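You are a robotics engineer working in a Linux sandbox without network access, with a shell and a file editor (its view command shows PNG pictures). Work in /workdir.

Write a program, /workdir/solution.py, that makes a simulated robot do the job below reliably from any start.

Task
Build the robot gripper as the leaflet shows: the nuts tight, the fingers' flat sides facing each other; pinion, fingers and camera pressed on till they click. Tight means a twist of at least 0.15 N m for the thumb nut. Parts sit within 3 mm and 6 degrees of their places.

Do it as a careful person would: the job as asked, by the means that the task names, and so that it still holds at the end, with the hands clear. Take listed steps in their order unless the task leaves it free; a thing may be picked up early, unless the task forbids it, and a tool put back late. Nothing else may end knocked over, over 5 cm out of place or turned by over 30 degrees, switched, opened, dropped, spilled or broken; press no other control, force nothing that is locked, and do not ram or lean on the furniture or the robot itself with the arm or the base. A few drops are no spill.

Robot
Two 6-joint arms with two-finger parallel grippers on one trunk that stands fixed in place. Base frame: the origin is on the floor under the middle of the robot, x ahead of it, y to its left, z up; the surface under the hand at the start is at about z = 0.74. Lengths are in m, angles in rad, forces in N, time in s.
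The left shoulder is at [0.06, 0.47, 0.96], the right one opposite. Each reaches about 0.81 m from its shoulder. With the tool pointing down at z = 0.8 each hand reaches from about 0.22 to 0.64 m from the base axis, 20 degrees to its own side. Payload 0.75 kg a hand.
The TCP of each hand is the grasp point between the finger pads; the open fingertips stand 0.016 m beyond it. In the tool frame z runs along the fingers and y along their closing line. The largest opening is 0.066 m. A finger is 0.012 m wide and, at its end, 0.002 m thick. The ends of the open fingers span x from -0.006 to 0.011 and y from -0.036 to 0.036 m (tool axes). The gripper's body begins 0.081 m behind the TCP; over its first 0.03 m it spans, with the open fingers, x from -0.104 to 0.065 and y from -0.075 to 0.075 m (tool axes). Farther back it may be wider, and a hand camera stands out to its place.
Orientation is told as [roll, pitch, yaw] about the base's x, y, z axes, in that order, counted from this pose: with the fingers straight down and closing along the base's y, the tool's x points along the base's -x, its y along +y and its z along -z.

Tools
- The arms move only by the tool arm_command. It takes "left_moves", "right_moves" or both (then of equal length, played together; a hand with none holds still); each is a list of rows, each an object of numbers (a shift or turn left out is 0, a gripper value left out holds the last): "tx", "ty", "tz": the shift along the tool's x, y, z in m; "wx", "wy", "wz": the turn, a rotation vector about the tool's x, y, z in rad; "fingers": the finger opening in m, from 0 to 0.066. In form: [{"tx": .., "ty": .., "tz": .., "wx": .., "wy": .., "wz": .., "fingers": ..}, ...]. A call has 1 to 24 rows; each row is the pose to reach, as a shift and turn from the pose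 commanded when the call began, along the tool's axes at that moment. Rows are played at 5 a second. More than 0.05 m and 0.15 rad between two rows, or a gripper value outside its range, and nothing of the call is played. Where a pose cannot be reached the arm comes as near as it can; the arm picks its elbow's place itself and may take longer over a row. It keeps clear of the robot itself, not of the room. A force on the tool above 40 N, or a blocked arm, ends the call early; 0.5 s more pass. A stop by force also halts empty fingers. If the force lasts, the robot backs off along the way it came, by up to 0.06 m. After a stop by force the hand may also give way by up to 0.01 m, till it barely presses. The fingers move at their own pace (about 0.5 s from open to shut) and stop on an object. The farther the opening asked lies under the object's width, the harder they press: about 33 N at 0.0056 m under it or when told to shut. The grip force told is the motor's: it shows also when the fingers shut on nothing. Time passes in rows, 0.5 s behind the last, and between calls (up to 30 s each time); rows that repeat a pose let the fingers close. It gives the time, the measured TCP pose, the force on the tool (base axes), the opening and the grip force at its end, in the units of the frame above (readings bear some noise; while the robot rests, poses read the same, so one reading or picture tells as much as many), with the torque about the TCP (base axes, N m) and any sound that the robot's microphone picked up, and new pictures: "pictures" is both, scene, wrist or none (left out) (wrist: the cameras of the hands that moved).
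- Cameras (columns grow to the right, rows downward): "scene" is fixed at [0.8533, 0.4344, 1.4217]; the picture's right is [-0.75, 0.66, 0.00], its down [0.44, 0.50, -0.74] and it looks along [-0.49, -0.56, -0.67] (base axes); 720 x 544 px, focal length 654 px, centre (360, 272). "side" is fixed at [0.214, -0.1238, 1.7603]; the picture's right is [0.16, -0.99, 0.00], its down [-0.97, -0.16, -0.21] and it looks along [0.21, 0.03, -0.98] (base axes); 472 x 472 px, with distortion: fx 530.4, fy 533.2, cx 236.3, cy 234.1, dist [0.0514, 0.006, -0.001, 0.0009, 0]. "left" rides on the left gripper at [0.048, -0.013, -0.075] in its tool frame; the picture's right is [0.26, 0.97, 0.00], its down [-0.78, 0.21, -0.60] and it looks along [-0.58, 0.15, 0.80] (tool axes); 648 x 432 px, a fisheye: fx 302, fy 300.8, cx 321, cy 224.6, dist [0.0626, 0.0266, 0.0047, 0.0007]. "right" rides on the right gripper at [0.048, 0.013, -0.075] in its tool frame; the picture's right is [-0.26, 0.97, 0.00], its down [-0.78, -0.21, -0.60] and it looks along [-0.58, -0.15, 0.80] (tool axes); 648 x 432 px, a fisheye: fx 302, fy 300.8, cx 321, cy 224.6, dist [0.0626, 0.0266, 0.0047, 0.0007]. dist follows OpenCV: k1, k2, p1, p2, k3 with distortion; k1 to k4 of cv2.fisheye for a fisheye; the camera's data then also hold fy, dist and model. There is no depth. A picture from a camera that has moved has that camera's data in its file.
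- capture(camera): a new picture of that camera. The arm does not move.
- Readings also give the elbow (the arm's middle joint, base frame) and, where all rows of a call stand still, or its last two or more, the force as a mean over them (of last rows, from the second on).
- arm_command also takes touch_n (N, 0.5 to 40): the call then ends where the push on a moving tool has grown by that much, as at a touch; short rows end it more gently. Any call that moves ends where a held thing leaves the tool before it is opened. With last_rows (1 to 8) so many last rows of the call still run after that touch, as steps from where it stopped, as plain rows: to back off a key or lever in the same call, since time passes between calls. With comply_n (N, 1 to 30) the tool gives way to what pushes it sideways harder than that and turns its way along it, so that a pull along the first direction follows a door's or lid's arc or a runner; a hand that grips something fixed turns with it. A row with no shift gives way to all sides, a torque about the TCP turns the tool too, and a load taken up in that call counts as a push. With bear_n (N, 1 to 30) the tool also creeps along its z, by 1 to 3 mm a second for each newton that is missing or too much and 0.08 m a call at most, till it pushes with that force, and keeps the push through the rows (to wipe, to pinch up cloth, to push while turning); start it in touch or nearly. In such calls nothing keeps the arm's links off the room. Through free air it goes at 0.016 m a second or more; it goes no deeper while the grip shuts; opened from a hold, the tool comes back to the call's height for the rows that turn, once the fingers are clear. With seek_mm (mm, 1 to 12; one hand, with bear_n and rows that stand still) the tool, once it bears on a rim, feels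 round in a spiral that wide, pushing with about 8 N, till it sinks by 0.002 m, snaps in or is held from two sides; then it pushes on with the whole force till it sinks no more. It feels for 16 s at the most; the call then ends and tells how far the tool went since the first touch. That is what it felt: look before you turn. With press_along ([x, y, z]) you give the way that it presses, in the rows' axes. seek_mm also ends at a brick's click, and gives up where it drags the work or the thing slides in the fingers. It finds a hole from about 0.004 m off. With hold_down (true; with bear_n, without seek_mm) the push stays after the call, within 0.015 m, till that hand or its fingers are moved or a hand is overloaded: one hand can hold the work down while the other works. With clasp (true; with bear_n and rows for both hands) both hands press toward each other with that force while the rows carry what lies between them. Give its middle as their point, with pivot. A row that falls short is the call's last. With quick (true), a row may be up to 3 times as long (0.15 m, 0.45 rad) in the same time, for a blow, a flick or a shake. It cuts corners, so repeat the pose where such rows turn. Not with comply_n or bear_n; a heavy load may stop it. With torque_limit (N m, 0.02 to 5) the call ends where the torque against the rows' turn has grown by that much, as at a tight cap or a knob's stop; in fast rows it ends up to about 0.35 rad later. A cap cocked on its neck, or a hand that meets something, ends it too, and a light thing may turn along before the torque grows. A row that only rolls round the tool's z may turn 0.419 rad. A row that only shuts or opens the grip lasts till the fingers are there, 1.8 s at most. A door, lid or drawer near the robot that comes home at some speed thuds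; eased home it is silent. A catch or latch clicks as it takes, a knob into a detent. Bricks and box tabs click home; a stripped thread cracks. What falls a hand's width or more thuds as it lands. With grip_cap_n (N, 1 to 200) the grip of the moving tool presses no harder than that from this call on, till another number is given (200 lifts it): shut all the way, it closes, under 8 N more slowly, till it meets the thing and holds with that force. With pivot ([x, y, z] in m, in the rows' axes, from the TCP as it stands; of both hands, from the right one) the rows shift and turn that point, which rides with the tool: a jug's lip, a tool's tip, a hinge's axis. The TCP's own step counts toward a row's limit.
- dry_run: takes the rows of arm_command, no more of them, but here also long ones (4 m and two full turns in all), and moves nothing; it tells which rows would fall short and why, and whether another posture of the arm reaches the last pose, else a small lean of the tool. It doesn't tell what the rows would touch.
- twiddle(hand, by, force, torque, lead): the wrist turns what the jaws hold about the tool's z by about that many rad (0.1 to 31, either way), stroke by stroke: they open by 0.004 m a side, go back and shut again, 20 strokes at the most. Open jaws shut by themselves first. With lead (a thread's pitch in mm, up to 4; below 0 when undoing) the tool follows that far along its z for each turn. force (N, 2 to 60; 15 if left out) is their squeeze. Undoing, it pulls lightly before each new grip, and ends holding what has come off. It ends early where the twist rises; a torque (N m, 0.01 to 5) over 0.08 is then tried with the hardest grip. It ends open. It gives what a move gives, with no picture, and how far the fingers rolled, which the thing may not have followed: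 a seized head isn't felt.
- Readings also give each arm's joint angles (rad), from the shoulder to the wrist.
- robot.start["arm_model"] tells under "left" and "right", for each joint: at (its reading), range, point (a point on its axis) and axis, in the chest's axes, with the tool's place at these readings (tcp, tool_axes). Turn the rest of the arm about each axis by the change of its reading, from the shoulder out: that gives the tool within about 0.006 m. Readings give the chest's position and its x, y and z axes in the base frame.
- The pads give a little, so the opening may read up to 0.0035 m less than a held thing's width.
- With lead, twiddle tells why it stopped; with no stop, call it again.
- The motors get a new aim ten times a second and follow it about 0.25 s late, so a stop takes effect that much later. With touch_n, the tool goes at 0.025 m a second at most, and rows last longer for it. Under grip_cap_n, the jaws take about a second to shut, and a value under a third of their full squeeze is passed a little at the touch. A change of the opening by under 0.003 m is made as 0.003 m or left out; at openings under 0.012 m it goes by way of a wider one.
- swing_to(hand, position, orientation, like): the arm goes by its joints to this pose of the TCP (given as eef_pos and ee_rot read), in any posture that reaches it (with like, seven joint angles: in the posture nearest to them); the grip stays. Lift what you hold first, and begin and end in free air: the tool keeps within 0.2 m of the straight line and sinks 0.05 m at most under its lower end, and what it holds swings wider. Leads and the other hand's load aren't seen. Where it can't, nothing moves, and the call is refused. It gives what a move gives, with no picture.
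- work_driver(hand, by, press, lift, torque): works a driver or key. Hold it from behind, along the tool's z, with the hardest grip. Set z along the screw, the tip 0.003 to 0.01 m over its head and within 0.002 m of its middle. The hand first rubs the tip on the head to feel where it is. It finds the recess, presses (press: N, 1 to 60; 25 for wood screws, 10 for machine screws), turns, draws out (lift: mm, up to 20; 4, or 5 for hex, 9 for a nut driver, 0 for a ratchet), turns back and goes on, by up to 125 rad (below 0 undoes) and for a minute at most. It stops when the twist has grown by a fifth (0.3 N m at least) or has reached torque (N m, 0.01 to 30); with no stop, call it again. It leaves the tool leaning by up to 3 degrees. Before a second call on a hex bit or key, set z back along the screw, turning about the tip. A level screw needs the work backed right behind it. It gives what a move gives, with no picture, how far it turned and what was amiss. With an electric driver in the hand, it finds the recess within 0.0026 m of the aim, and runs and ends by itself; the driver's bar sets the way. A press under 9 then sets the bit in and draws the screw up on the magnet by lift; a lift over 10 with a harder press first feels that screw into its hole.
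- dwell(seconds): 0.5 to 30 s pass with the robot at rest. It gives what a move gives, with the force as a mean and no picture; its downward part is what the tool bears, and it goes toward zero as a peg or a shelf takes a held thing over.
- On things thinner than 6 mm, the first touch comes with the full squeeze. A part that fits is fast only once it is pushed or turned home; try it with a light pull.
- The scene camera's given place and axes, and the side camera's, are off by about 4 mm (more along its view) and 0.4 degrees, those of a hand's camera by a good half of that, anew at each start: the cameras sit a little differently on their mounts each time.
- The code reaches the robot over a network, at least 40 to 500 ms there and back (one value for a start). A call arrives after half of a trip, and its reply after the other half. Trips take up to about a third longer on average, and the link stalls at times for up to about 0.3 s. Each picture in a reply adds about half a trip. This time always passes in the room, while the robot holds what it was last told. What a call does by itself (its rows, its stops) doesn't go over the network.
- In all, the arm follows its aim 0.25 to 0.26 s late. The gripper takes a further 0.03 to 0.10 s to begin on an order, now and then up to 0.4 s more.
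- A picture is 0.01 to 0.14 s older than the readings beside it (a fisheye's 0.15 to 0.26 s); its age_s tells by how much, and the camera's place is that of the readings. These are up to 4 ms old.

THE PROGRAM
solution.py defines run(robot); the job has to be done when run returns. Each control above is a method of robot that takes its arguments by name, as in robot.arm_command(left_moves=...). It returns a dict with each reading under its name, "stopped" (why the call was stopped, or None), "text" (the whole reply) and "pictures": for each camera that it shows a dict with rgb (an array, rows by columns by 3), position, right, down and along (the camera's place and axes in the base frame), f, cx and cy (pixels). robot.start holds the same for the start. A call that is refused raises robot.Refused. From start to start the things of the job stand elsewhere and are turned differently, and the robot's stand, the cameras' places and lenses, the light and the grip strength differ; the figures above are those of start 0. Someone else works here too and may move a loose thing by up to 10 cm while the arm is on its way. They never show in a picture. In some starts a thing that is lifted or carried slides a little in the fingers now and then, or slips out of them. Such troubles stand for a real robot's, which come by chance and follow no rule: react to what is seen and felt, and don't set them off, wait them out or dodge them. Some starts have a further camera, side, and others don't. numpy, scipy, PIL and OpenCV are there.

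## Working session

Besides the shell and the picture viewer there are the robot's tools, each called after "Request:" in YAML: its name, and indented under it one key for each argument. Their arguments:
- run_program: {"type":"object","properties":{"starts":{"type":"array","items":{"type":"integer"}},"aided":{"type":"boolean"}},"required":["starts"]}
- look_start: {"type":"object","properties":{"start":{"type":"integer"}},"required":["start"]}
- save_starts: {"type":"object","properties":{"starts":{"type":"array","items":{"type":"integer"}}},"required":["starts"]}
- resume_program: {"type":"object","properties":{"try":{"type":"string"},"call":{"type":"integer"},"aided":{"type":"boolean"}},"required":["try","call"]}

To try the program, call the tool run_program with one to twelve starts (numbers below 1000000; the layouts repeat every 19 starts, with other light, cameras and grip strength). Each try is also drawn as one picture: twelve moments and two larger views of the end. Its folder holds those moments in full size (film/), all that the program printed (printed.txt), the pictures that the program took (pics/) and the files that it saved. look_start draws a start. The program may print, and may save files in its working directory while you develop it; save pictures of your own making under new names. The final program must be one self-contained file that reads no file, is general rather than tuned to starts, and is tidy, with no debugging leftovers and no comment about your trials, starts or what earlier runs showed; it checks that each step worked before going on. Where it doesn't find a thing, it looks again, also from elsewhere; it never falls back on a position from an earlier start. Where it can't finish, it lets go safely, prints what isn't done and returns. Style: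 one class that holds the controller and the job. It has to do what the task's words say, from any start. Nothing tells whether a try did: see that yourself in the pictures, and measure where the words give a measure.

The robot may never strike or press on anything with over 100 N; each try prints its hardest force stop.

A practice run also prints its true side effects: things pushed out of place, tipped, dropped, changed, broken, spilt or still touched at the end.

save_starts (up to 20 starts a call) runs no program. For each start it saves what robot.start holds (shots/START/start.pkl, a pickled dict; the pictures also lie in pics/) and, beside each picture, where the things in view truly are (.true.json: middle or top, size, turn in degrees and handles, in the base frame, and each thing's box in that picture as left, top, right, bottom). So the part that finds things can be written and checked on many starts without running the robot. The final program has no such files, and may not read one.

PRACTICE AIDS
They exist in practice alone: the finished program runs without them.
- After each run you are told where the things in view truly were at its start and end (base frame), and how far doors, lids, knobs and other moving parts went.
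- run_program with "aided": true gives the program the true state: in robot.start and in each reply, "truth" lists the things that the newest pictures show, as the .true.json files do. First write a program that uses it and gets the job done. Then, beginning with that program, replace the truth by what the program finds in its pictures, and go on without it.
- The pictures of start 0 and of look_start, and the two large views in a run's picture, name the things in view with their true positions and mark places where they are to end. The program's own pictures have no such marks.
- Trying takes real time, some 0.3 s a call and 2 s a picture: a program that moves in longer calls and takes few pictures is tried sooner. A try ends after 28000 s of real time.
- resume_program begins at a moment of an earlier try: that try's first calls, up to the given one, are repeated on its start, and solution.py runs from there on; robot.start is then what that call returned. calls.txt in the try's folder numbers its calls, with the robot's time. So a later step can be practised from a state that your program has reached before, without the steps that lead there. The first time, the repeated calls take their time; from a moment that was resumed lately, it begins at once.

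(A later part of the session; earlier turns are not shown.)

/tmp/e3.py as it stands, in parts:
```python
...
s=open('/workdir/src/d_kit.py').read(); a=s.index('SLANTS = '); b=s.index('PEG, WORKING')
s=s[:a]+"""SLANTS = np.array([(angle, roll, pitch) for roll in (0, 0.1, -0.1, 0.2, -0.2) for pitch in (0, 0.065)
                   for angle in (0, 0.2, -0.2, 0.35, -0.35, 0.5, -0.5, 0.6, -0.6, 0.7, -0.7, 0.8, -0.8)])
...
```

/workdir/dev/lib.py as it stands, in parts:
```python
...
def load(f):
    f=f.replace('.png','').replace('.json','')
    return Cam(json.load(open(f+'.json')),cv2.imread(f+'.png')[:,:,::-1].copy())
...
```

```bash
cd /workdir && sed -n 1,150p src/e_core.py; sed -n 170,200p runs/047_start138/calls.txt | tr '\n' ';'; python - <<'EOF'
import json
for n in ('209_right','211_right','213_right','217_right','220_right','221_right'):
    d=json.load(open('/workdir/runs/047_start138/pics/%s.json'%n)); print(n,{k:v for k,v in d.items() if k in('position','time_s','age_s')})
EOF
```

```text
from d_kit import *


class Trouble(Exception):
    """A step did not work out and has to be taken again."""


class Core:

    def __init__(self, robot):
        self.robot = robot
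        self.kit = make_kit()
        self.base_shape, self.base_red = base_shape()
        self.fixtures = fixture_shapes()
        self.base = None
        self.parts = []
        self.sounds, self.trouble = '', None
        self.decoys = []
        self.rng = np.random.default_rng(0)
        self.steps = steps_of_leaflet()
        start, self.arms = robot.start, []
        for name, side in (('right', -1), ('left', 1)):
            read = read_pose(start, name)
            self.arms.append(Rec(
                name=name, side=side, aim=read, anchored=False, zero=np.zeros(6), load=None, parked=False,
                shoulder=np.add(start['chest position'], start['arm_model'][name]['point'][1]),
                mount=inverse(read) @ place_of(start['pictures'][name]), lens=lens_of(start['pictures'][name]),
                picture_size=np.shape(start['pictures'][name]['rgb'])[:2], gain=np.ones(3, np.float32)))
        self.take_readings(start)

    # ------------------------------------------------------------ moving

    def take_readings(self, reply):
        self.reply = reply
        for arm in self.arms:
            arm.read = read_pose(reply, arm.name)
            arm.q = backward(arm.shoulder, arm.read) + arm.zero
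            arm.tool = forward(arm.shoulder, arm.q)
            arm.opening = reply[arm.name + '_opening']
            arm.force = np.array(reply[arm.name + '_ft_force'])

    def anchor(self, arm):
        """Tell the arm to rest where it is; after that its commanded pose is known exactly, and the other arm's is not."""
        for other in self.arms:
            other.anchored = False
        aim = forward(arm.shoulder, arm.q - arm.zero + leads(arm, arm.q)[0])
        angles = Rotation.from_matrix(aim[:3, :3] @ DOWN.T).as_euler('xyz')
        try:
            self.take_readings(self.robot.swing_to(hand=arm.name, position=aim[:3, 3].tolist(), orientation=angles.tolist(),
                                                   like=self.reply[arm.name + '_joint angles']))
            arm.anchored = not self.reply['stopped']
        except self.robot.Refused:
            pass
        arm.aim = aim if arm.anchored else arm.read
        self.note('anchor', arm)

    def lag(self, arm):
        """How far each joint's command lies ahead of the joint."""
        return backward(arm.shoulder, arm.aim) + arm.zero - arm.q

    def send(self, arm, aims, fingers=None, **options):
        """Command these joint angles, one a row, drawn in where the arm would get too straight; gives the reason for a stop."""
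        aims = np.array(aims) - arm.zero
        too_straight = np.maximum(0, np.maximum(0.26 - aims[:, 2], 2 * (aims[:, 1] + 0.16)))
        aims += too_straight[:, None] * (0, -0.5, 1, 0, -0.5, 0)
        poses = [arm.aim]
        for M in forward(arm.shoulder, aims):
            last, step = poses[-1], twist_of(inverse(poses[-1]) @ M)
            n = int(max(np.linalg.norm(step[:3]) / 0.048, np.linalg.norm(step[3:]) / 0.145)) + 1
            poses += [last @ twist(step * i / n) for i in range(1, n)] + [M]
        del poses[0]
        while poses:
            back = inverse(arm.aim)
            chunk = list(itertools.takewhile(lambda M: angle_of(back @ M) < 3, poses[:24]))
            del poses[:len(chunk)]
            rows = [dict(zip(('tx', 'ty', 'tz', 'wx', 'wy', 'wz'), map(float, twist_of(back @ M)))) for M in chunk]
            if fingers is not None:
                rows[0]['fingers'] = float(np.clip(fingers, 0, WIDEST))
            wanted = {key: value for key, value in options.items() if not poses or key != 'pictures'}
            self.take_readings(self.robot.arm_command(**{arm.name + '_moves': rows}, **wanted))
            self.sounds += self.reply['text']
            arm.aim = chunk[-1]
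            stopped = self.reply['stopped'] or ('a row fell short' if 'short by' in self.reply['text'] else None)
            if stopped:
                self.anchor(arm)
            if arm.load and arm.opening < 0.3 * arm.load.width:
                self.lose_load(arm)
            if stopped:
                return stopped
        return None

    def lose_load(self, arm):
        name, arm.load = arm.load.kind.name, None
        raise Trouble(f'the {name} slipped out of the fingers')

    def drive(self, arm, aims, **options):
        """Command joint angles on a move that should run to its end."""
        stopped = self.send(arm, aims, **options)
        if stopped:
            raise Trouble(f'the {arm.name} arm was stopped: {stopped}')

    def aims_along(self, arm, path, rest=0):
        """The commands that take the joints through a path, leading each by what friction and sag hold it back."""
        q, (sag, friction), aims = arm.q, leads(arm, arm.q), []
        drag = np.clip(self.lag(arm) - sag, -friction, friction)
        for goal in path:
            sag, friction = leads(arm, goal)
            drag = drag + (friction * np.sign(goal - q) - drag) * np.minimum(1, np.abs(goal - q) / 0.002)
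            aims.append(goal + sag + drag)
            q = goal
        return aims + aims[-1:] * rest

    def follow(self, arm, path, rest=0, **options):
        self.drive(arm, self.aims_along(arm, path, rest), **options)

    def relax(self, arm, **options):
        """Take all push off the hand."""
        self.drive(arm, [arm.q + leads(arm, arm.q)[0]] * 2, **options)

    def straight(self, arm, start, goal, pace):
        """Joint angles along a straight line of the tool, at most pace metres apart."""
        way, spin = goal[:3, 3] - start[:3, 3], turn_vector(goal[:3, :3] @ start[:3, :3].T)
        n = max(2, int(max(np.linalg.norm(way), np.linalg.norm(spin) * 0.2) / pace) + 1)
        poses = [pose(turn(spin * s) @ start[:3, :3], start[:3, 3] + way * s) for s in np.arange(1, n + 1) / n]
        return list(backward(arm.shoulder, np.array(poses)))

    def glide(self, arm, goal, pace=0.008, **options):
        self.follow(arm, self.straight(arm, arm.tool, goal, pace), **options)

    def work_fingers(self, arm, opening, **options):
        """Open or shut the fingers while the arm stays as it is commanded."""
        self.drive(arm, [arm.q + self.lag(arm)], fingers=opening, **options)

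    def raised(self, arm, tool, height):
        """A tool pose lifted by a height, and drawn in as far as the arm's reach asks."""
        wrist = tool[:3, 3] - HAND * tool[:3, 2] - arm.shoulder
        reach = np.clip(np.linalg.norm(wrist), 0.597, 0.5992)
        out = min(np.hypot(*wrist[:2]), np.sqrt(reach ** 2 - (wrist[2] + height) ** 2))
        return shift(np.r_[unit(wrist[:2]) * out - wrist[:2], height]) @ tool

    def sweep(self, arm, a, b):
        """Joint angles on a gently starting and ending move between two postures."""
        share = np.linspace(0, 1, 41)
        poses = forward(arm.shoulder, a + (b - a) * share[:, None])
        steps = [max(np.linalg.norm(B[:3, 3] - A[:3, 3]) / 0.04, angle_of(A[:3, :3].T @ B[:3, :3]) / 0.135)
                 for A, B in zip(poses, poses[1:])]
        length = np.r_[0, np.cumsum(steps) + 1e-9 * np.arange(1, 41)]
        n = int(length[-1]) + 3
        paces = np.minimum(1, 0.4 * np.minimum(np.arange(1, n + 1), np.arange(n, 0, -1)))
        return [a + (b - a) * s for s in np.interp(np.cumsum(paces) / paces.sum() * length[-1], length, share)]
170 434.9 s arm_command;171 435.9 s arm_command;172 437.6 s arm_command;173 442.3 s arm_command;174 444.9 s arm_command;175 447.7 s arm_command;176 449.5 s arm_command;177 452.2 s arm_command;178 453.8 s arm_command;179 454.8 s arm_command;180 455.9 s arm_command;181 457.3 s arm_command;182 458.6 s arm_command;183 462.7 s arm_command;184 466.1 s arm_command;185 466.9 s swing_to;186 470.0 s arm_command;187 477.1 s arm_command;188 479.0 s arm_command;189 479.9 s arm_command;190 481.7 s arm_command;191 487.4 s arm_command;192 492.0 s arm_command;193 494.0 s arm_command;194 495.3 s arm_command;195 496.6 s arm_command;196 499.5 s arm_command;197 507.2 s arm_command;198 507.9 s swing_to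;199 511.7 s arm_command;200 513.5 s arm_command;209_right {'position': [0.2859, 0.0122, 0.8774], 'age_s': 0.219}
211_right {'position': [0.4948, -0.0499, 0.9324], 'age_s': 0.202}
213_right {'position': [0.4923, -0.0457, 0.9124], 'age_s': 0.204}
217_right {'position': [0.4941, -0.0487, 0.9107], 'age_s': 0.21}
220_right {'position': [0.4943, -0.0485, 0.9603], 'age_s': 0.198}
221_right {'position': [0.3729, -0.1198, 0.9696], 'age_s': 0.215}
```

```bash
cd /workdir && python dev/build.py /workdir/solution.py && cp solution.py tmp/final_048.py && rm -rf tmp/src_048 && cp -r src tmp/src_048 && python /tmp/t10.py 2>&1 | tail -5; awk 'length>130' solution.py | wc -l; python -m pyflakes solution.py 2>&1 | head; diff tmp/final_047.py solution.py
```

```text
unused attr None
2387 lines; longest 130 over 130: []
ok 7
trouble Trouble('the hand met something beside the nut') 9
[-1.1  0.3 -4.5]
log [4. 0. 0.]
trouble Trouble('the pad cannot reach its place as it is held') 1
0
python3.13: No module named pyflakes
1139c1139
<         """Scale the colours so that the mat has its usual one."""
---
>         """Scale the colours so that the mat, under any cast the bluest of the large pale things, has its usual one."""
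1144,1146c1144,1148
<             rgb = rgb[free & (rgb.min(-1) > 50) & (rgb[..., 2] > 1.03 * rgb[..., 0]) & (rgb[..., 2] < 2 * rgb[..., 0])]
<             if len(rgb) > 30:
<                 view.gain = MAT_COLOUR / np.median(rgb, axis=0)
---
>             rgb = rgb[free & (rgb.min(-1) > 50)]
>             tints = np.log(rgb[:, 2] / rgb[:, 0])
>             pale = tints[(tints > -0.35) & (tints < 0.7)]
>             if len(pale) > 30:
>                 view.gain = MAT_COLOUR / np.median(rgb[np.abs(tints - np.percentile(pale, 90)) < 0.13], axis=0)
1920c1922,1924
<         """By a picture: whether a fitted part is there at all, and whether it sits where it should."""
---
>         """By a picture: whether a fitted part is there at all, and whether it sits where it should.
> 
>         A keeper has the colour of the track under it, so only its edges count."""
1927c1931,1932
<         there = found.support + 0.4 * total / (count + 30) > 0.5 and found.count > 30
---
>         by_colour = -0.1 if part.kind.name == 'keeper' else 0.4 * total / (count + 30)
>         there = found.support + by_colour > 0.5 and found.count > 30
2081c2086,2087
<         return np.hypot(*off[:2]) < job.kind.play and -0.004 < off[2] < job.kind.drop + 0.0035
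---
>         one_end_up = job.step.name == 'keeper' and off[2] + abs(off[3]) * STUDS[0][1] * MM > job.step.depth - 0.0025
>         return np.hypot(*off[:2]) < job.kind.play and -0.004 < off[2] < job.kind.drop + 0.0035 and not one_end_up
```

Request:
run_program:
  starts: [114,120,127,128,130,136,140,142,143,144,145,149]

```text
start 114: the program ran to its end; ended at 1795 s after 700 calls; force stops 0; side effects: none; picture: runs/049_start114/film.png
truly, at the start (base frame, m): servo middle [0.559, -0.009, 0.776], turned 127.0 degrees; rack track middle [0.348, 0.115, 0.758], turned -90.0 degrees; rack middle [0.328, -0.158, 0.763], turned 104.0 degrees; keeper strip middle [0.506, 0.115, 0.764], turned -90.0 degrees; fingertip pad middle [0.375, -0.343, 0.761], turned -147.0 degrees; rack middle [0.359, -0.423, 0.763], turned -11.0 degrees; keeper strip middle [0.552, 0.115, 0.764], turned -90.0 degrees; fingertip pad middle [0.294, -0.239, 0.761], turned -22.0 degrees; pinion middle [0.386, 0.238, 0.758], turned 90.0 degrees; finger middle [0.433, -0.255, 0.782], turned -90.0 degrees; finger middle [0.433, -0.31, 0.782], turned -90.0 degrees; thumb nut middle [0.538, -0.343, 0.758], turned -116.0 degrees; thumb nut middle [0.54, -0.073, 0.758], turned -53.0 degrees; thumb nut middle [0.478, -0.407, 0.758], turned 142.0 degrees; thumb nut middle [0.526, -0.242, 0.758], turned -81.0 degrees; wrist camera middle [0.476, 0.259, 0.771], turned 28.0 degrees
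truly, at the end (base frame, m): servo middle [0.465, -0.11, 0.782], turned -90.0 degrees; rack track middle [0.465, -0.099, 0.8], turned -90.0 degrees; rack middle [0.469, -0.11, 0.811], turned 90.0 degrees; keeper strip middle [0.487, -0.099, 0.809], turned 90.0 degrees; fingertip pad middle [0.464, -0.072, 0.874], turned 90.0 degrees; rack middle [0.46, -0.088, 0.811], turned -90.0 degrees; keeper strip middle [0.442, -0.098, 0.809], turned -90.0 degrees; fingertip pad middle [0.465, -0.126, 0.874], turned -90.0 degrees; pinion middle [0.465, -0.099, 0.809], turned 63.0 degrees; finger middle [0.465, -0.131, 0.848], turned 90.0 degrees; finger middle [0.464, -0.067, 0.848], turned -90.0 degrees; thumb nut middle [0.441, -0.037, 0.819], turned 85.0 degrees; thumb nut middle [0.486, -0.037, 0.819], turned -8.0 degrees; thumb nut middle [0.442, -0.161, 0.819], turned 122.0 degrees; thumb nut middle [0.487, -0.161, 0.819], turned -44.0 degrees; wrist camera middle [0.415, -0.099, 0.781], turned 90.0 degrees

start 120: the program ran to its end; ended at 1880 s after 705 calls; force stops 0; side effects: none; picture: runs/049_start120/film.png
truly, at the start (base frame, m): servo middle [0.579, 0.176, 0.776], turned -25.0 degrees; rack track middle [0.413, 0.098, 0.758], turned -12.0 degrees; rack middle [0.415, -0.296, 0.763], turned 131.0 degrees; keeper strip middle [0.556, 0.065, 0.764], turned -90.0 degrees; fingertip pad middle [0.615, -0.402, 0.761], turned -179.0 degrees; rack middle [0.559, -0.379, 0.763], turned 84.0 degrees; keeper strip middle [0.602, 0.065, 0.764], turned -90.0 degrees; fingertip pad middle [0.496, -0.502, 0.761], turned 178.0 degrees; pinion middle [0.396, -0.065, 0.758], turned 19.0 degrees; finger middle [0.483, -0.305, 0.782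], turned -90.0 degrees; finger middle [0.483, -0.36, 0.782], turned -90.0 degrees; thumb nut middle [0.611, -0.265, 0.758], turned 76.0 degrees; thumb nut middle [0.377, -0.357, 0.758], turned 143.0 degrees; thumb nut middle [0.432, -0.37, 0.758], turned 18.0 degrees; thumb nut middle [0.48, -0.259, 0.758], turned 56.0 degrees; wrist camera middle [0.433, -0.022, 0.771], turned 124.0 degrees
truly, at the end (base frame, m): servo middle [0.514, -0.16, 0.782], turned -90.0 degrees; rack track middle [0.515, -0.149, 0.8], turned -89.0 degrees; rack middle [0.519, -0.16, 0.811], turned 91.0 degrees; keeper strip middle [0.536, -0.148, 0.809], turned -90.0 degrees; fingertip pad middle [0.515, -0.176, 0.874], turned -90.0 degrees; rack middle [0.51, -0.138, 0.811], turned -89.0 degrees; keeper strip middle [0.492, -0.149, 0.809], turned -90.0 degrees; fingertip pad middle [0.515, -0.121, 0.874], turned 90.0 degrees; pinion middle [0.514, -0.149, 0.809], turned 23.0 degrees; finger middle [0.515, -0.181, 0.848], turned 90.0 degrees; finger middle [0.515, -0.117, 0.848], turned -90.0 degrees; thumb nut middle [0.537, -0.211, 0.819], turned 61.0 degrees; thumb nut middle [0.492, -0.211, 0.819], turned 121.0 degrees; thumb nut middle [0.491, -0.087, 0.819], turned 123.0 degrees; thumb nut middle [0.536, -0.087, 0.819], turned -153.0 degrees; wrist camera middle [0.465, -0.149, 0.781], turned 90.0 degrees

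start 127: the program ran to its end; ended at 1987 s after 740 calls; force stops 0; side effects: none; picture: runs/049_start127/film.png
truly, at the start (base frame, m): servo middle [0.352, -0.091, 0.776], turned 10.0 degrees; rack track middle [0.349, 0.191, 0.758], turned -47.0 degrees; rack middle [0.322, -0.188, 0.763], turned 4.0 degrees; keeper strip middle [0.506, 0.115, 0.764], turned -90.0 degrees; fingertip pad middle [0.394, -0.399, 0.761], turned 37.0 degrees; rack middle [0.401, -0.214, 0.763], turned 163.0 degrees; keeper strip middle [0.552, 0.115, 0.764], turned -90.0 degrees; fingertip pad middle [0.304, -0.313, 0.761], turned 4.0 degrees; pinion middle [0.455, 0.128, 0.758], turned 25.0 degrees; finger middle [0.433, -0.255, 0.782], turned -90.0 degrees; finger middle [0.433, -0.31, 0.782], turned -90.0 degrees; thumb nut middle [0.474, -0.374, 0.758], turned -23.0 degrees; thumb nut middle [0.528, -0.179, 0.758], turned 170.0 degrees; thumb nut middle [0.605, -0.121, 0.748], turned 73.0 degrees; thumb nut middle [0.393, -0.456, 0.758], turned -168.0 degrees; wrist camera middle [0.566, -0.076, 0.771], turned -137.0 degrees
truly, at the end (base frame, m): servo middle [0.465, -0.11, 0.782], turned -90.0 degrees; rack track middle [0.465, -0.099, 0.8], turned -90.0 degrees; rack middle [0.46, -0.088, 0.811], turned -90.0 degrees; keeper strip middle [0.487, -0.099, 0.809], turned -90.0 degrees; fingertip pad middle [0.464, -0.071, 0.874], turned -90.0 degrees; rack middle [0.469, -0.11, 0.811], turned 90.0 degrees; keeper strip middle [0.442, -0.099, 0.809], turned 90.0 degrees; fingertip pad middle [0.464, -0.126, 0.874], turned -90.0 degrees; pinion middle [0.465, -0.099, 0.809], turned 8.0 degrees; finger middle [0.464, -0.131, 0.848], turned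 90.0 degrees; finger middle [0.464, -0.067, 0.848], turned -90.0 degrees; thumb nut middle [0.487, -0.161, 0.819], turned -30.0 degrees; thumb nut middle [0.487, -0.037, 0.819], turned 79.0 degrees; thumb nut middle [0.442, -0.161, 0.819], turned 42.0 degrees; thumb nut middle [0.442, -0.037, 0.819], turned 172.0 degrees; wrist camera middle [0.415, -0.099, 0.781], turned 90.0 degrees

start 128: the program ran to its end; ended at 1852 s after 616 calls; force stops 0; side effects: none; picture: runs/049_start128/film.png
truly, at the start (base frame, m): servo middle [0.573, -0.147, 0.776], turned -58.0 degrees; rack track middle [0.36, 0.315, 0.758], turned 97.0 degrees; rack middle [0.335, -0.046, 0.763], turned -36.0 degrees; keeper strip middle [0.506, 0.215, 0.764], turned -90.0 degrees; fingertip pad middle [0.391, -0.182, 0.761], turned -173.0 degrees; rack middle [0.566, -0.385, 0.752], turned -170.0 degrees; keeper strip middle [0.552, 0.215, 0.764], turned -90.0 degrees; fingertip pad middle [0.291, -0.337, 0.761], turned 63.0 degrees; pinion middle [0.479, 0.343, 0.758], turned 80.0 degrees; finger middle [0.433, -0.155, 0.782], turned -90.0 degrees; finger middle [0.433, -0.21, 0.782], turned -90.0 degrees; thumb nut middle [0.574, 0.059, 0.758], turned -115.0 degrees; thumb nut middle [0.539, -0.075, 0.758], turned -59.0 degrees; thumb nut middle [0.419, -0.254, 0.758], turned 115.0 degrees; thumb nut middle [0.473, -0.343, 0.758], turned 109.0 degrees; wrist camera middle [0.304, 0.078, 0.771], turned 44.0 degrees
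truly, at the end (base frame, m): servo middle [0.463, -0.011, 0.782], turned -89.0 degrees; rack track middle [0.464, 0.001, 0.8], turned -90.0 degrees; rack middle [0.469, -0.007, 0.811], turned 90.0 degrees; keeper strip middle [0.506, 0.215, 0.764], turned -90.0 degrees; fingertip pad middle [0.391, -0.182, 0.761], turned -173.0 degrees; rack middle [0.572, -0.488, 0.752], turned -153.0 degrees; keeper strip middle [0.376, 0.21, 0.752], turned 90.0 degrees; fingertip pad middle [0.291, -0.337, 0.761], turned 63.0 degrees; pinion middle [0.463, 0.0, 0.809], turned 106.0 degrees; finger middle [0.433, -0.155, 0.782], turned -90.0 degrees; finger middle [0.433, -0.21, 0.782], turned -90.0 degrees; thumb nut middle [0.574, 0.059, 0.758], turned -115.0 degrees; thumb nut middle [0.327, -0.21, 0.758], turned 30.0 degrees; thumb nut middle [0.419, -0.254, 0.758], turned 115.0 degrees; thumb nut middle [0.473, -0.343, 0.758], turned 109.0 degrees; wrist camera middle [0.304, 0.078, 0.771], turned 44.0 degrees
Not done: rack, keeper, keeper, nut, nut, nut, nut, finger, finger, pad, pad, camera (no rack was found).

start 130: the program ran to its end; ended at 1810 s after 661 calls; force stops 0; side effects: none; picture: runs/049_start130/film.png
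truly, at the start (base frame, m): servo middle [0.386, 0.023, 0.776], turned 28.0 degrees; rack track middle [0.383, 0.098, 0.758], turned -171.0 degrees; rack middle [0.524, -0.389, 0.763], turned 37.0 degrees; keeper strip middle [0.506, 0.065, 0.764], turned -90.0 degrees; fingertip pad middle [0.549, -0.144, 0.761], turned -135.0 degrees; rack middle [0.592, -0.523, 0.754], turned -74.0 degrees; keeper strip middle [0.552, 0.065, 0.764], turned -90.0 degrees; fingertip pad middle [0.535, -0.238, 0.761], turned -113.0 degrees; pinion middle [0.408, -0.027, 0.758], turned -131.0 degrees; finger middle [0.433, -0.305, 0.782], turned -90.0 degrees; finger middle [0.433, -0.36, 0.782], turned -90.0 degrees; thumb nut middle [0.481, -0.285, 0.758], turned -23.0 degrees; thumb nut middle [0.349, -0.144, 0.758], turned 9.0 degrees; thumb nut middle [0.295, -0.294, 0.758], turned 103.0 degrees; thumb nut middle [0.39, -0.521, 0.75], turned 115.0 degrees; wrist camera middle [0.495, -0.049, 0.771], turned 5.0 degrees
truly, at the end (base frame, m): servo middle [0.464, -0.16, 0.782], turned -90.0 degrees; rack track middle [0.465, -0.149, 0.8], turned -90.0 degrees; rack middle [0.469, -0.161, 0.811], turned 90.0 degrees; keeper strip middle [0.486, -0.15, 0.809], turned -90.0 degrees; fingertip pad middle [0.465, -0.122, 0.874], turned 90.0 degrees; rack middle [0.46, -0.138, 0.811], turned -90.0 degrees; keeper strip middle [0.441, -0.149, 0.809], turned -90.0 degrees; fingertip pad middle [0.465, -0.178, 0.874], turned -89.0 degrees; pinion middle [0.464, -0.149, 0.809], turned -56.0 degrees; finger middle [0.465, -0.182, 0.848], turned 90.0 degrees; finger middle [0.465, -0.117, 0.848], turned -90.0 degrees; thumb nut middle [0.487, -0.211, 0.819], turned -10.0 degrees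; thumb nut middle [0.486, -0.087, 0.819], turned 80.0 degrees; thumb nut middle [0.441, -0.087, 0.819], turned 76.0 degrees; thumb nut middle [0.442, -0.211, 0.819], turned -45.0 degrees; wrist camera middle [0.415, -0.15, 0.781], turned -90.0 degrees

start 136: the program ran to its end; ended at 1783 s after 669 calls; force stops 0; side effects: none; picture: runs/049_start136/film.png
truly, at the start (base frame, m): servo middle [0.423, 0.075, 0.776], turned 177.0 degrees; rack track middle [0.33, 0.123, 0.758], turned -90.0 degrees; rack middle [0.326, -0.254, 0.763], turned 150.0 degrees; keeper strip middle [0.506, 0.165, 0.764], turned -90.0 degrees; fingertip pad middle [0.376, -0.324, 0.761], turned 41.0 degrees; rack middle [0.367, -0.158, 0.763], turned -1.0 degrees; keeper strip middle [0.552, 0.165, 0.764], turned -90.0 degrees; fingertip pad middle [0.558, -0.357, 0.761], turned -171.0 degrees; pinion middle [0.5, 0.284, 0.758], turned 6.0 degrees; finger middle [0.433, -0.205, 0.782], turned -90.0 degrees; finger middle [0.433, -0.26, 0.782], turned -90.0 degrees; thumb nut middle [0.314, -0.399, 0.758], turned -112.0 degrees; thumb nut middle [0.501, -0.162, 0.758], turned -11.0 degrees; thumb nut middle [0.369, -0.101, 0.758], turned -106.0 degrees; thumb nut middle [0.588, -0.21, 0.751], turned 119.0 degrees; wrist camera middle [0.461, 0.197, 0.771], turned -116.0 degrees
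truly, at the end (base frame, m): servo middle [0.464, -0.061, 0.782], turned -90.0 degrees; rack track middle [0.464, -0.051, 0.8], turned -90.0 degrees; rack middle [0.46, -0.038, 0.811], turned -89.0 degrees; keeper strip middle [0.487, -0.05, 0.809], turned -90.0 degrees; fingertip pad middle [0.464, -0.078, 0.874], turned -90.0 degrees; rack middle [0.469, -0.061, 0.811], turned 91.0 degrees; keeper strip middle [0.441, -0.05, 0.809], turned -90.0 degrees; fingertip pad middle [0.464, -0.022, 0.874], turned -90.0 degrees; pinion middle [0.464, -0.05, 0.809], turned 81.0 degrees; finger middle [0.464, -0.082, 0.848], turned 90.0 degrees; finger middle [0.464, -0.017, 0.848], turned -90.0 degrees; thumb nut middle [0.441, -0.113, 0.819], turned -135.0 degrees; thumb nut middle [0.486, -0.113, 0.819], turned 4.0 degrees; thumb nut middle [0.486, 0.011, 0.819], turned -95.0 degrees; thumb nut middle [0.441, 0.011, 0.819], turned 38.0 degrees; wrist camera middle [0.414, -0.051, 0.781], turned 90.0 degrees

start 140: the program ran to its end; ended at 1801 s after 624 calls; force stops 0; side effects: none; picture: runs/049_start140/film.png
truly, at the start (base frame, m): servo middle [0.31, -0.125, 0.776], turned -43.0 degrees; rack track middle [0.298, 0.065, 0.758], turned -90.0 degrees; rack middle [0.419, -0.506, 0.757], turned 125.0 degrees; keeper strip middle [0.456, 0.065, 0.764], turned -90.0 degrees; fingertip pad middle [0.258, -0.329, 0.761], turned 156.0 degrees; rack middle [0.559, -0.446, 0.754], turned -46.0 degrees; keeper strip middle [0.502, 0.065, 0.764], turned -90.0 degrees; fingertip pad middle [0.295, -0.396, 0.761], turned -94.0 degrees; pinion middle [0.471, -0.058, 0.758], turned -67.0 degrees; finger middle [0.383, -0.305, 0.782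], turned -90.0 degrees; finger middle [0.383, -0.36, 0.782], turned -90.0 degrees; thumb nut middle [0.344, -0.399, 0.758], turned -9.0 degrees; thumb nut middle [0.508, -0.191, 0.758], turned -15.0 degrees; thumb nut middle [0.475, -0.116, 0.758], turned 40.0 degrees; thumb nut middle [0.303, -0.197, 0.758], turned -84.0 degrees; wrist camera middle [0.306, 0.191, 0.771], turned 28.0 degrees
truly, at the end (base frame, m): servo middle [0.414, -0.159, 0.782], turned -90.0 degrees; rack track middle [0.414, -0.149, 0.8], turned -90.0 degrees; rack middle [0.41, -0.137, 0.811], turned -90.0 degrees; keeper strip middle [0.436, -0.149, 0.809], turned -90.0 degrees; fingertip pad middle [0.414, -0.176, 0.874], turned 90.0 degrees; rack middle [0.419, -0.16, 0.811], turned 90.0 degrees; keeper strip middle [0.392, -0.148, 0.809], turned -90.0 degrees; fingertip pad middle [0.415, -0.121, 0.874], turned -90.0 degrees; pinion middle [0.414, -0.148, 0.809], turned -46.0 degrees; finger middle [0.414, -0.181, 0.848], turned 90.0 degrees; finger middle [0.415, -0.116, 0.848], turned -90.0 degrees; thumb nut middle [0.392, -0.211, 0.819], turned -30.0 degrees; thumb nut middle [0.436, -0.087, 0.819], turned 24.0 degrees; thumb nut middle [0.437, -0.211, 0.819], turned 91.0 degrees; thumb nut middle [0.391, -0.087, 0.819], turned -78.0 degrees; wrist camera middle [0.365, -0.149, 0.781], turned 90.0 degrees

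start 142: the program ran to its end; ended at 1667 s after 634 calls; force stops 0; side effects: none; picture: runs/049_start142/film.png
truly, at the start (base frame, m): servo middle [0.481, 0.228, 0.776], turned -98.0 degrees; rack track middle [0.298, 0.115, 0.758], turned -90.0 degrees; rack middle [0.54, -0.4, 0.763], turned -8.0 degrees; keeper strip middle [0.456, 0.115, 0.764], turned -90.0 degrees; fingertip pad middle [0.501, -0.085, 0.761], turned 163.0 degrees; rack middle [0.454, -0.297, 0.763], turned 11.0 degrees; keeper strip middle [0.502, 0.115, 0.764], turned -90.0 degrees; fingertip pad middle [0.271, -0.341, 0.761], turned -10.0 degrees; pinion middle [0.323, 0.255, 0.758], turned -167.0 degrees; finger middle [0.383, -0.255, 0.782], turned -90.0 degrees; finger middle [0.383, -0.31, 0.782], turned -90.0 degrees; thumb nut middle [0.281, -0.108, 0.758], turned -57.0 degrees; thumb nut middle [0.522, -0.331, 0.758], turned 19.0 degrees; thumb nut middle [0.343, -0.211, 0.758], turned -151.0 degrees; thumb nut middle [0.306, -0.299, 0.758], turned -55.0 degrees; wrist camera middle [0.375, 0.134, 0.771], turned 13.0 degrees
truly, at the end (base frame, m): servo middle [0.413, -0.11, 0.782], turned -90.0 degrees; rack track middle [0.414, -0.1, 0.8], turned -90.0 degrees; rack middle [0.409, -0.09, 0.811], turned -90.0 degrees; keeper strip middle [0.436, -0.1, 0.809], turned -90.0 degrees; fingertip pad middle [0.414, -0.127, 0.874], turned 91.0 degrees; rack middle [0.418, -0.11, 0.811], turned 90.0 degrees; keeper strip middle [0.39, -0.099, 0.809], turned -90.0 degrees; fingertip pad middle [0.414, -0.073, 0.874], turned -91.0 degrees; pinion middle [0.413, -0.099, 0.809], turned -123.0 degrees; finger middle [0.414, -0.131, 0.848], turned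 90.0 degrees; finger middle [0.414, -0.069, 0.848], turned -90.0 degrees; thumb nut middle [0.436, -0.038, 0.819], turned 44.0 degrees; thumb nut middle [0.391, -0.162, 0.819], turned 3.0 degrees; thumb nut middle [0.436, -0.162, 0.819], turned -139.0 degrees; thumb nut middle [0.391, -0.038, 0.819], turned -74.0 degrees; wrist camera middle [0.364, -0.1, 0.781], turned -90.0 degrees

start 143: the program ran to its end; ended at 2029 s after 808 calls; force stops 0; side effects: none; picture: runs/049_start143/film.png
truly, at the start (base frame, m): servo middle [0.378, 0.052, 0.776], turned 35.0 degrees; rack track middle [0.426, 0.402, 0.758], turned -102.0 degrees; rack middle [0.384, -0.179, 0.763], turned -19.0 degrees; keeper strip middle [0.556, 0.265, 0.764], turned -90.0 degrees; fingertip pad middle [0.405, -0.03, 0.761], turned -58.0 degrees; rack middle [0.398, -0.297, 0.763], turned -123.0 degrees; keeper strip middle [0.602, 0.265, 0.764], turned -90.0 degrees; fingertip pad middle [0.397, -0.062, 0.761], turned 84.0 degrees; pinion middle [0.376, 0.157, 0.758], turned -113.0 degrees; finger middle [0.483, -0.105, 0.782], turned -90.0 degrees; finger middle [0.483, -0.16, 0.782], turned -90.0 degrees; thumb nut middle [0.618, 0.012, 0.758], turned 161.0 degrees; thumb nut middle [0.426, -0.113, 0.758], turned -83.0 degrees; thumb nut middle [0.618, -0.166, 0.758], turned -13.0 degrees; thumb nut middle [0.622, -0.269, 0.758], turned 139.0 degrees; wrist camera middle [0.622, 0.142, 0.771], turned -139.0 degrees
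truly, at the end (base frame, m): servo middle [0.514, 0.039, 0.782], turned -90.0 degrees; rack track middle [0.515, 0.05, 0.8], turned -90.0 degrees; rack middle [0.519, 0.039, 0.811], turned 90.0 degrees; keeper strip middle [0.537, 0.05, 0.809], turned -90.0 degrees; fingertip pad middle [0.515, 0.078, 0.874], turned -90.0 degrees; rack middle [0.51, 0.061, 0.811], turned -90.0 degrees; keeper strip middle [0.492, 0.051, 0.809], turned -90.0 degrees; fingertip pad middle [0.515, 0.022, 0.874], turned 90.0 degrees; pinion middle [0.514, 0.05, 0.809], turned -36.0 degrees; finger middle [0.515, 0.018, 0.848], turned 90.0 degrees; finger middle [0.515, 0.082, 0.848], turned -90.0 degrees; thumb nut middle [0.537, 0.113, 0.819], turned 140.0 degrees; thumb nut middle [0.536, -0.011, 0.819], turned -166.0 degrees; thumb nut middle [0.492, 0.113, 0.819], turned 137.0 degrees; thumb nut middle [0.491, -0.011, 0.819], turned 164.0 degrees; wrist camera middle [0.465, 0.051, 0.78], turned -89.0 degrees

start 144: the program ran to its end; ended at 1813 s after 712 calls; force stops 0; side effects: none; picture: runs/049_start144/film.png
truly, at the start (base frame, m): servo middle [0.373, 0.054, 0.776], turned 89.0 degrees; rack track middle [0.331, 0.192, 0.758], turned -100.0 degrees; rack middle [0.321, -0.012, 0.763], turned 166.0 degrees; keeper strip middle [0.506, 0.315, 0.764], turned -90.0 degrees; fingertip pad middle [0.324, 0.069, 0.761], turned 119.0 degrees; rack middle [0.347, -0.235, 0.763], turned -156.0 degrees; keeper strip middle [0.552, 0.315, 0.764], turned -90.0 degrees; fingertip pad middle [0.372, -0.077, 0.761], turned 166.0 degrees; pinion middle [0.558, 0.479, 0.748], turned -78.0 degrees; finger middle [0.433, -0.055, 0.782], turned -90.0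 degrees; finger middle [0.433, -0.11, 0.782], turned -90.0 degrees; thumb nut middle [0.489, -0.004, 0.758], turned -155.0 degrees; thumb nut middle [0.523, -0.275, 0.75], turned 3.0 degrees; thumb nut middle [0.307, -0.151, 0.758], turned -160.0 degrees; thumb nut middle [0.474, -0.147, 0.758], turned -164.0 degrees; wrist camera middle [0.458, 0.293, 0.771], turned -42.0 degrees
truly, at the end (base frame, m): servo middle [0.464, 0.088, 0.782], turned -90.0 degrees; rack track middle [0.464, 0.099, 0.8], turned 90.0 degrees; rack middle [0.468, 0.088, 0.811], turned 90.0 degrees; keeper strip middle [0.486, 0.098, 0.809], turned 90.0 degrees; fingertip pad middle [0.464, 0.071, 0.874], turned -90.0 degrees; rack middle [0.459, 0.111, 0.811], turned -90.0 degrees; keeper strip middle [0.441, 0.1, 0.809], turned -91.0 degrees; fingertip pad middle [0.464, 0.128, 0.874], turned 90.0 degrees; pinion middle [0.464, 0.099, 0.809], turned 38.0 degrees; finger middle [0.464, 0.067, 0.848], turned 90.0 degrees; finger middle [0.464, 0.132, 0.848], turned -90.0 degrees; thumb nut middle [0.487, 0.161, 0.819], turned -100.0 degrees; thumb nut middle [0.442, 0.161, 0.819], turned -106.0 degrees; thumb nut middle [0.486, 0.037, 0.819], turned -105.0 degrees; thumb nut middle [0.441, 0.037, 0.819], turned 133.0 degrees; wrist camera middle [0.415, 0.1, 0.781], turned -90.0 degrees

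start 145: the program ran to its end; ended at 1846 s after 702 calls; force stops 0; side effects: none; picture: runs/049_start145/film.png
truly, at the start (base frame, m): servo middle [0.32, 0.038, 0.776], turned -15.0 degrees; rack track middle [0.376, 0.191, 0.758], turned -49.0 degrees; rack middle [0.531, 0.018, 0.763], turned 60.0 degrees; keeper strip middle [0.506, 0.215, 0.764], turned -90.0 degrees; fingertip pad middle [0.307, -0.347, 0.761], turned 13.0 degrees; rack middle [0.298, -0.093, 0.763], turned 89.0 degrees; keeper strip middle [0.552, 0.215, 0.764], turned -90.0 degrees; fingertip pad middle [0.472, -0.111, 0.761], turned -56.0 degrees; pinion middle [0.6, 0.104, 0.748], turned 124.0 degrees; finger middle [0.433, -0.155, 0.782], turned -90.0 degrees; finger middle [0.433, -0.21, 0.782], turned -90.0 degrees; thumb nut middle [0.46, -0.337, 0.758], turned 35.0 degrees; thumb nut middle [0.548, -0.229, 0.758], turned -22.0 degrees; thumb nut middle [0.383, -0.123, 0.758], turned -115.0 degrees; thumb nut middle [0.62, -0.337, 0.748], turned 36.0 degrees; wrist camera middle [0.531, 0.322, 0.771], turned 163.0 degrees
truly, at the end (base frame, m): servo middle [0.463, -0.01, 0.782], turned -90.0 degrees; rack track middle [0.463, 0.001, 0.8], turned 90.0 degrees; rack middle [0.459, 0.012, 0.811], turned -90.0 degrees; keeper strip middle [0.486, 0.001, 0.809], turned 90.0 degrees; fingertip pad middle [0.464, 0.028, 0.874], turned -90.0 degrees; rack middle [0.468, -0.01, 0.811], turned 90.0 degrees; keeper strip middle [0.442, 0.001, 0.809], turned -90.0 degrees; fingertip pad middle [0.463, -0.027, 0.874], turned -90.0 degrees; pinion middle [0.463, 0.001, 0.809], turned -144.0 degrees; finger middle [0.463, -0.031, 0.848], turned 90.0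 degrees; finger middle [0.464, 0.033, 0.848], turned -90.0 degrees; thumb nut middle [0.441, 0.063, 0.819], turned 1.0 degrees; thumb nut middle [0.486, -0.061, 0.819], turned 141.0 degrees; thumb nut middle [0.486, 0.063, 0.819], turned -91.0 degrees; thumb nut middle [0.441, -0.061, 0.819], turned -167.0 degrees; wrist camera middle [0.414, 0.001, 0.781], turned 90.0 degrees

start 149: the program ran to its end; ended at 1880 s after 629 calls; force stops 0; side effects: none; picture: runs/049_start149/film.png
truly, at the start (base frame, m): servo middle [0.386, 0.023, 0.776], turned 28.0 degrees; rack track middle [0.383, 0.098, 0.758], turned -171.0 degrees; rack middle [0.524, -0.389, 0.763], turned 37.0 degrees; keeper strip middle [0.506, 0.065, 0.764], turned -90.0 degrees; fingertip pad middle [0.549, -0.144, 0.761], turned -135.0 degrees; rack middle [0.593, -0.522, 0.754], turned -74.0 degrees; keeper strip middle [0.552, 0.065, 0.764], turned -90.0 degrees; fingertip pad middle [0.535, -0.238, 0.761], turned -113.0 degrees; pinion middle [0.408, -0.027, 0.758], turned -131.0 degrees; finger middle [0.433, -0.305, 0.782], turned -90.0 degrees; finger middle [0.433, -0.36, 0.782], turned -90.0 degrees; thumb nut middle [0.481, -0.285, 0.758], turned -23.0 degrees; thumb nut middle [0.349, -0.144, 0.758], turned 9.0 degrees; thumb nut middle [0.295, -0.294, 0.758], turned 103.0 degrees; thumb nut middle [0.391, -0.521, 0.75], turned 115.0 degrees; wrist camera middle [0.495, -0.049, 0.771], turned 5.0 degrees
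truly, at the end (base frame, m): servo middle [0.463, -0.16, 0.782], turned -90.0 degrees; rack track middle [0.463, -0.15, 0.8], turned -90.0 degrees; rack middle [0.468, -0.16, 0.811], turned 90.0 degrees; keeper strip middle [0.486, -0.15, 0.809], turned -90.0 degrees; fingertip pad middle [0.464, -0.177, 0.874], turned 90.0 degrees; rack middle [0.459, -0.139, 0.811], turned -90.0 degrees; keeper strip middle [0.441, -0.149, 0.809], turned 90.0 degrees; fingertip pad middle [0.463, -0.122, 0.874], turned 89.0 degrees; pinion middle [0.463, -0.149, 0.809], turned -140.0 degrees; finger middle [0.464, -0.181, 0.848], turned 89.0 degrees; finger middle [0.463, -0.118, 0.848], turned -90.0 degrees; thumb nut middle [0.486, -0.211, 0.819], turned -41.0 degrees; thumb nut middle [0.486, -0.087, 0.819], turned 139.0 degrees; thumb nut middle [0.441, -0.087, 0.819], turned 94.0 degrees; thumb nut middle [0.441, -0.211, 0.819], turned 138.0 degrees; wrist camera middle [0.414, -0.15, 0.781], turned -90.0 degrees
```

```bash
cd /workdir; ls runs/049_start128/pics/*.png | xargs -n1 basename | tr '\n' ' ' | sed 's/.png//g' | cut -c1-1800; cat runs/049_start128/printed.txt | cut -c1-300
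```

```text
000_left 000_right 000_scene 000_side 006_scene 007_side 008_left 009_left 011_left 012_left 014_left 015_left 017_left 021_right 023_right 024_right 026_right 027_right 029_right 030_right 032_right 033_right 035_right 036_right 038_right 042_left 043_left 045_left 046_left 047_left 052_right 053_right 057_right 058_right 063_right 067_right 068_right 072_right 073_right 074_right 075_right 080_right 083_right 087_left 088_left 092_left 095_left 096_left 097_left 104_left 107_left 108_left 111_left 114_left 115_left 116_left 118_left 122_left 125_left 126_left 130_right 133_right 136_right 137_right 138_right 143_right 146_right 147_right 150_right 152_right 155_right 156_right 159_right 160_right 161_right 162_right 163_right 167_left 168_left 169_left 170_left 171_left 173_left 174_left 175_left 176_left 177_left 181_right 182_right 183_right 184_right 185_right 186_right 187_right 189_right 190_right 191_right 192_right 195_left 196_left 198_left 199_left 200_left 201_left 202_left 203_left 204_left 206_left 207_left 210_right 211_right 212_right 213_right 214_right 218_right 219_right 220_right 221_right 222_right 225_left 226_left 228_left 229_left 230_left 231_left 232_left 233_left 234_left 239_right 240_right 241_right 242_right 243_right 244_right 245_right 246_right 247_right 249_right 250_right 253_left 254_left 255_left 256_left 257_left 258_left 259_left 261_left 262_left 265_right 266_right 267_right 268_right 269_right 274_right 275_right 276_right 278_right 281_left 282_left 283_left 284_left 285_left 287_left 288_left 289_left 290_left 293_right 294_right 295_right 296_right 297_right 298_right 299_right 301_right 302_right 303_right 304_right 307_left 308_left 309_left 310_left 311_left 312_left 315_left 316_left 317_left 318_left 319_left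 322_right 3
Not done: rack, keeper, keeper, nut, nut, nut, nut, finger, finger, pad, pad, camera (no rack was found).
```

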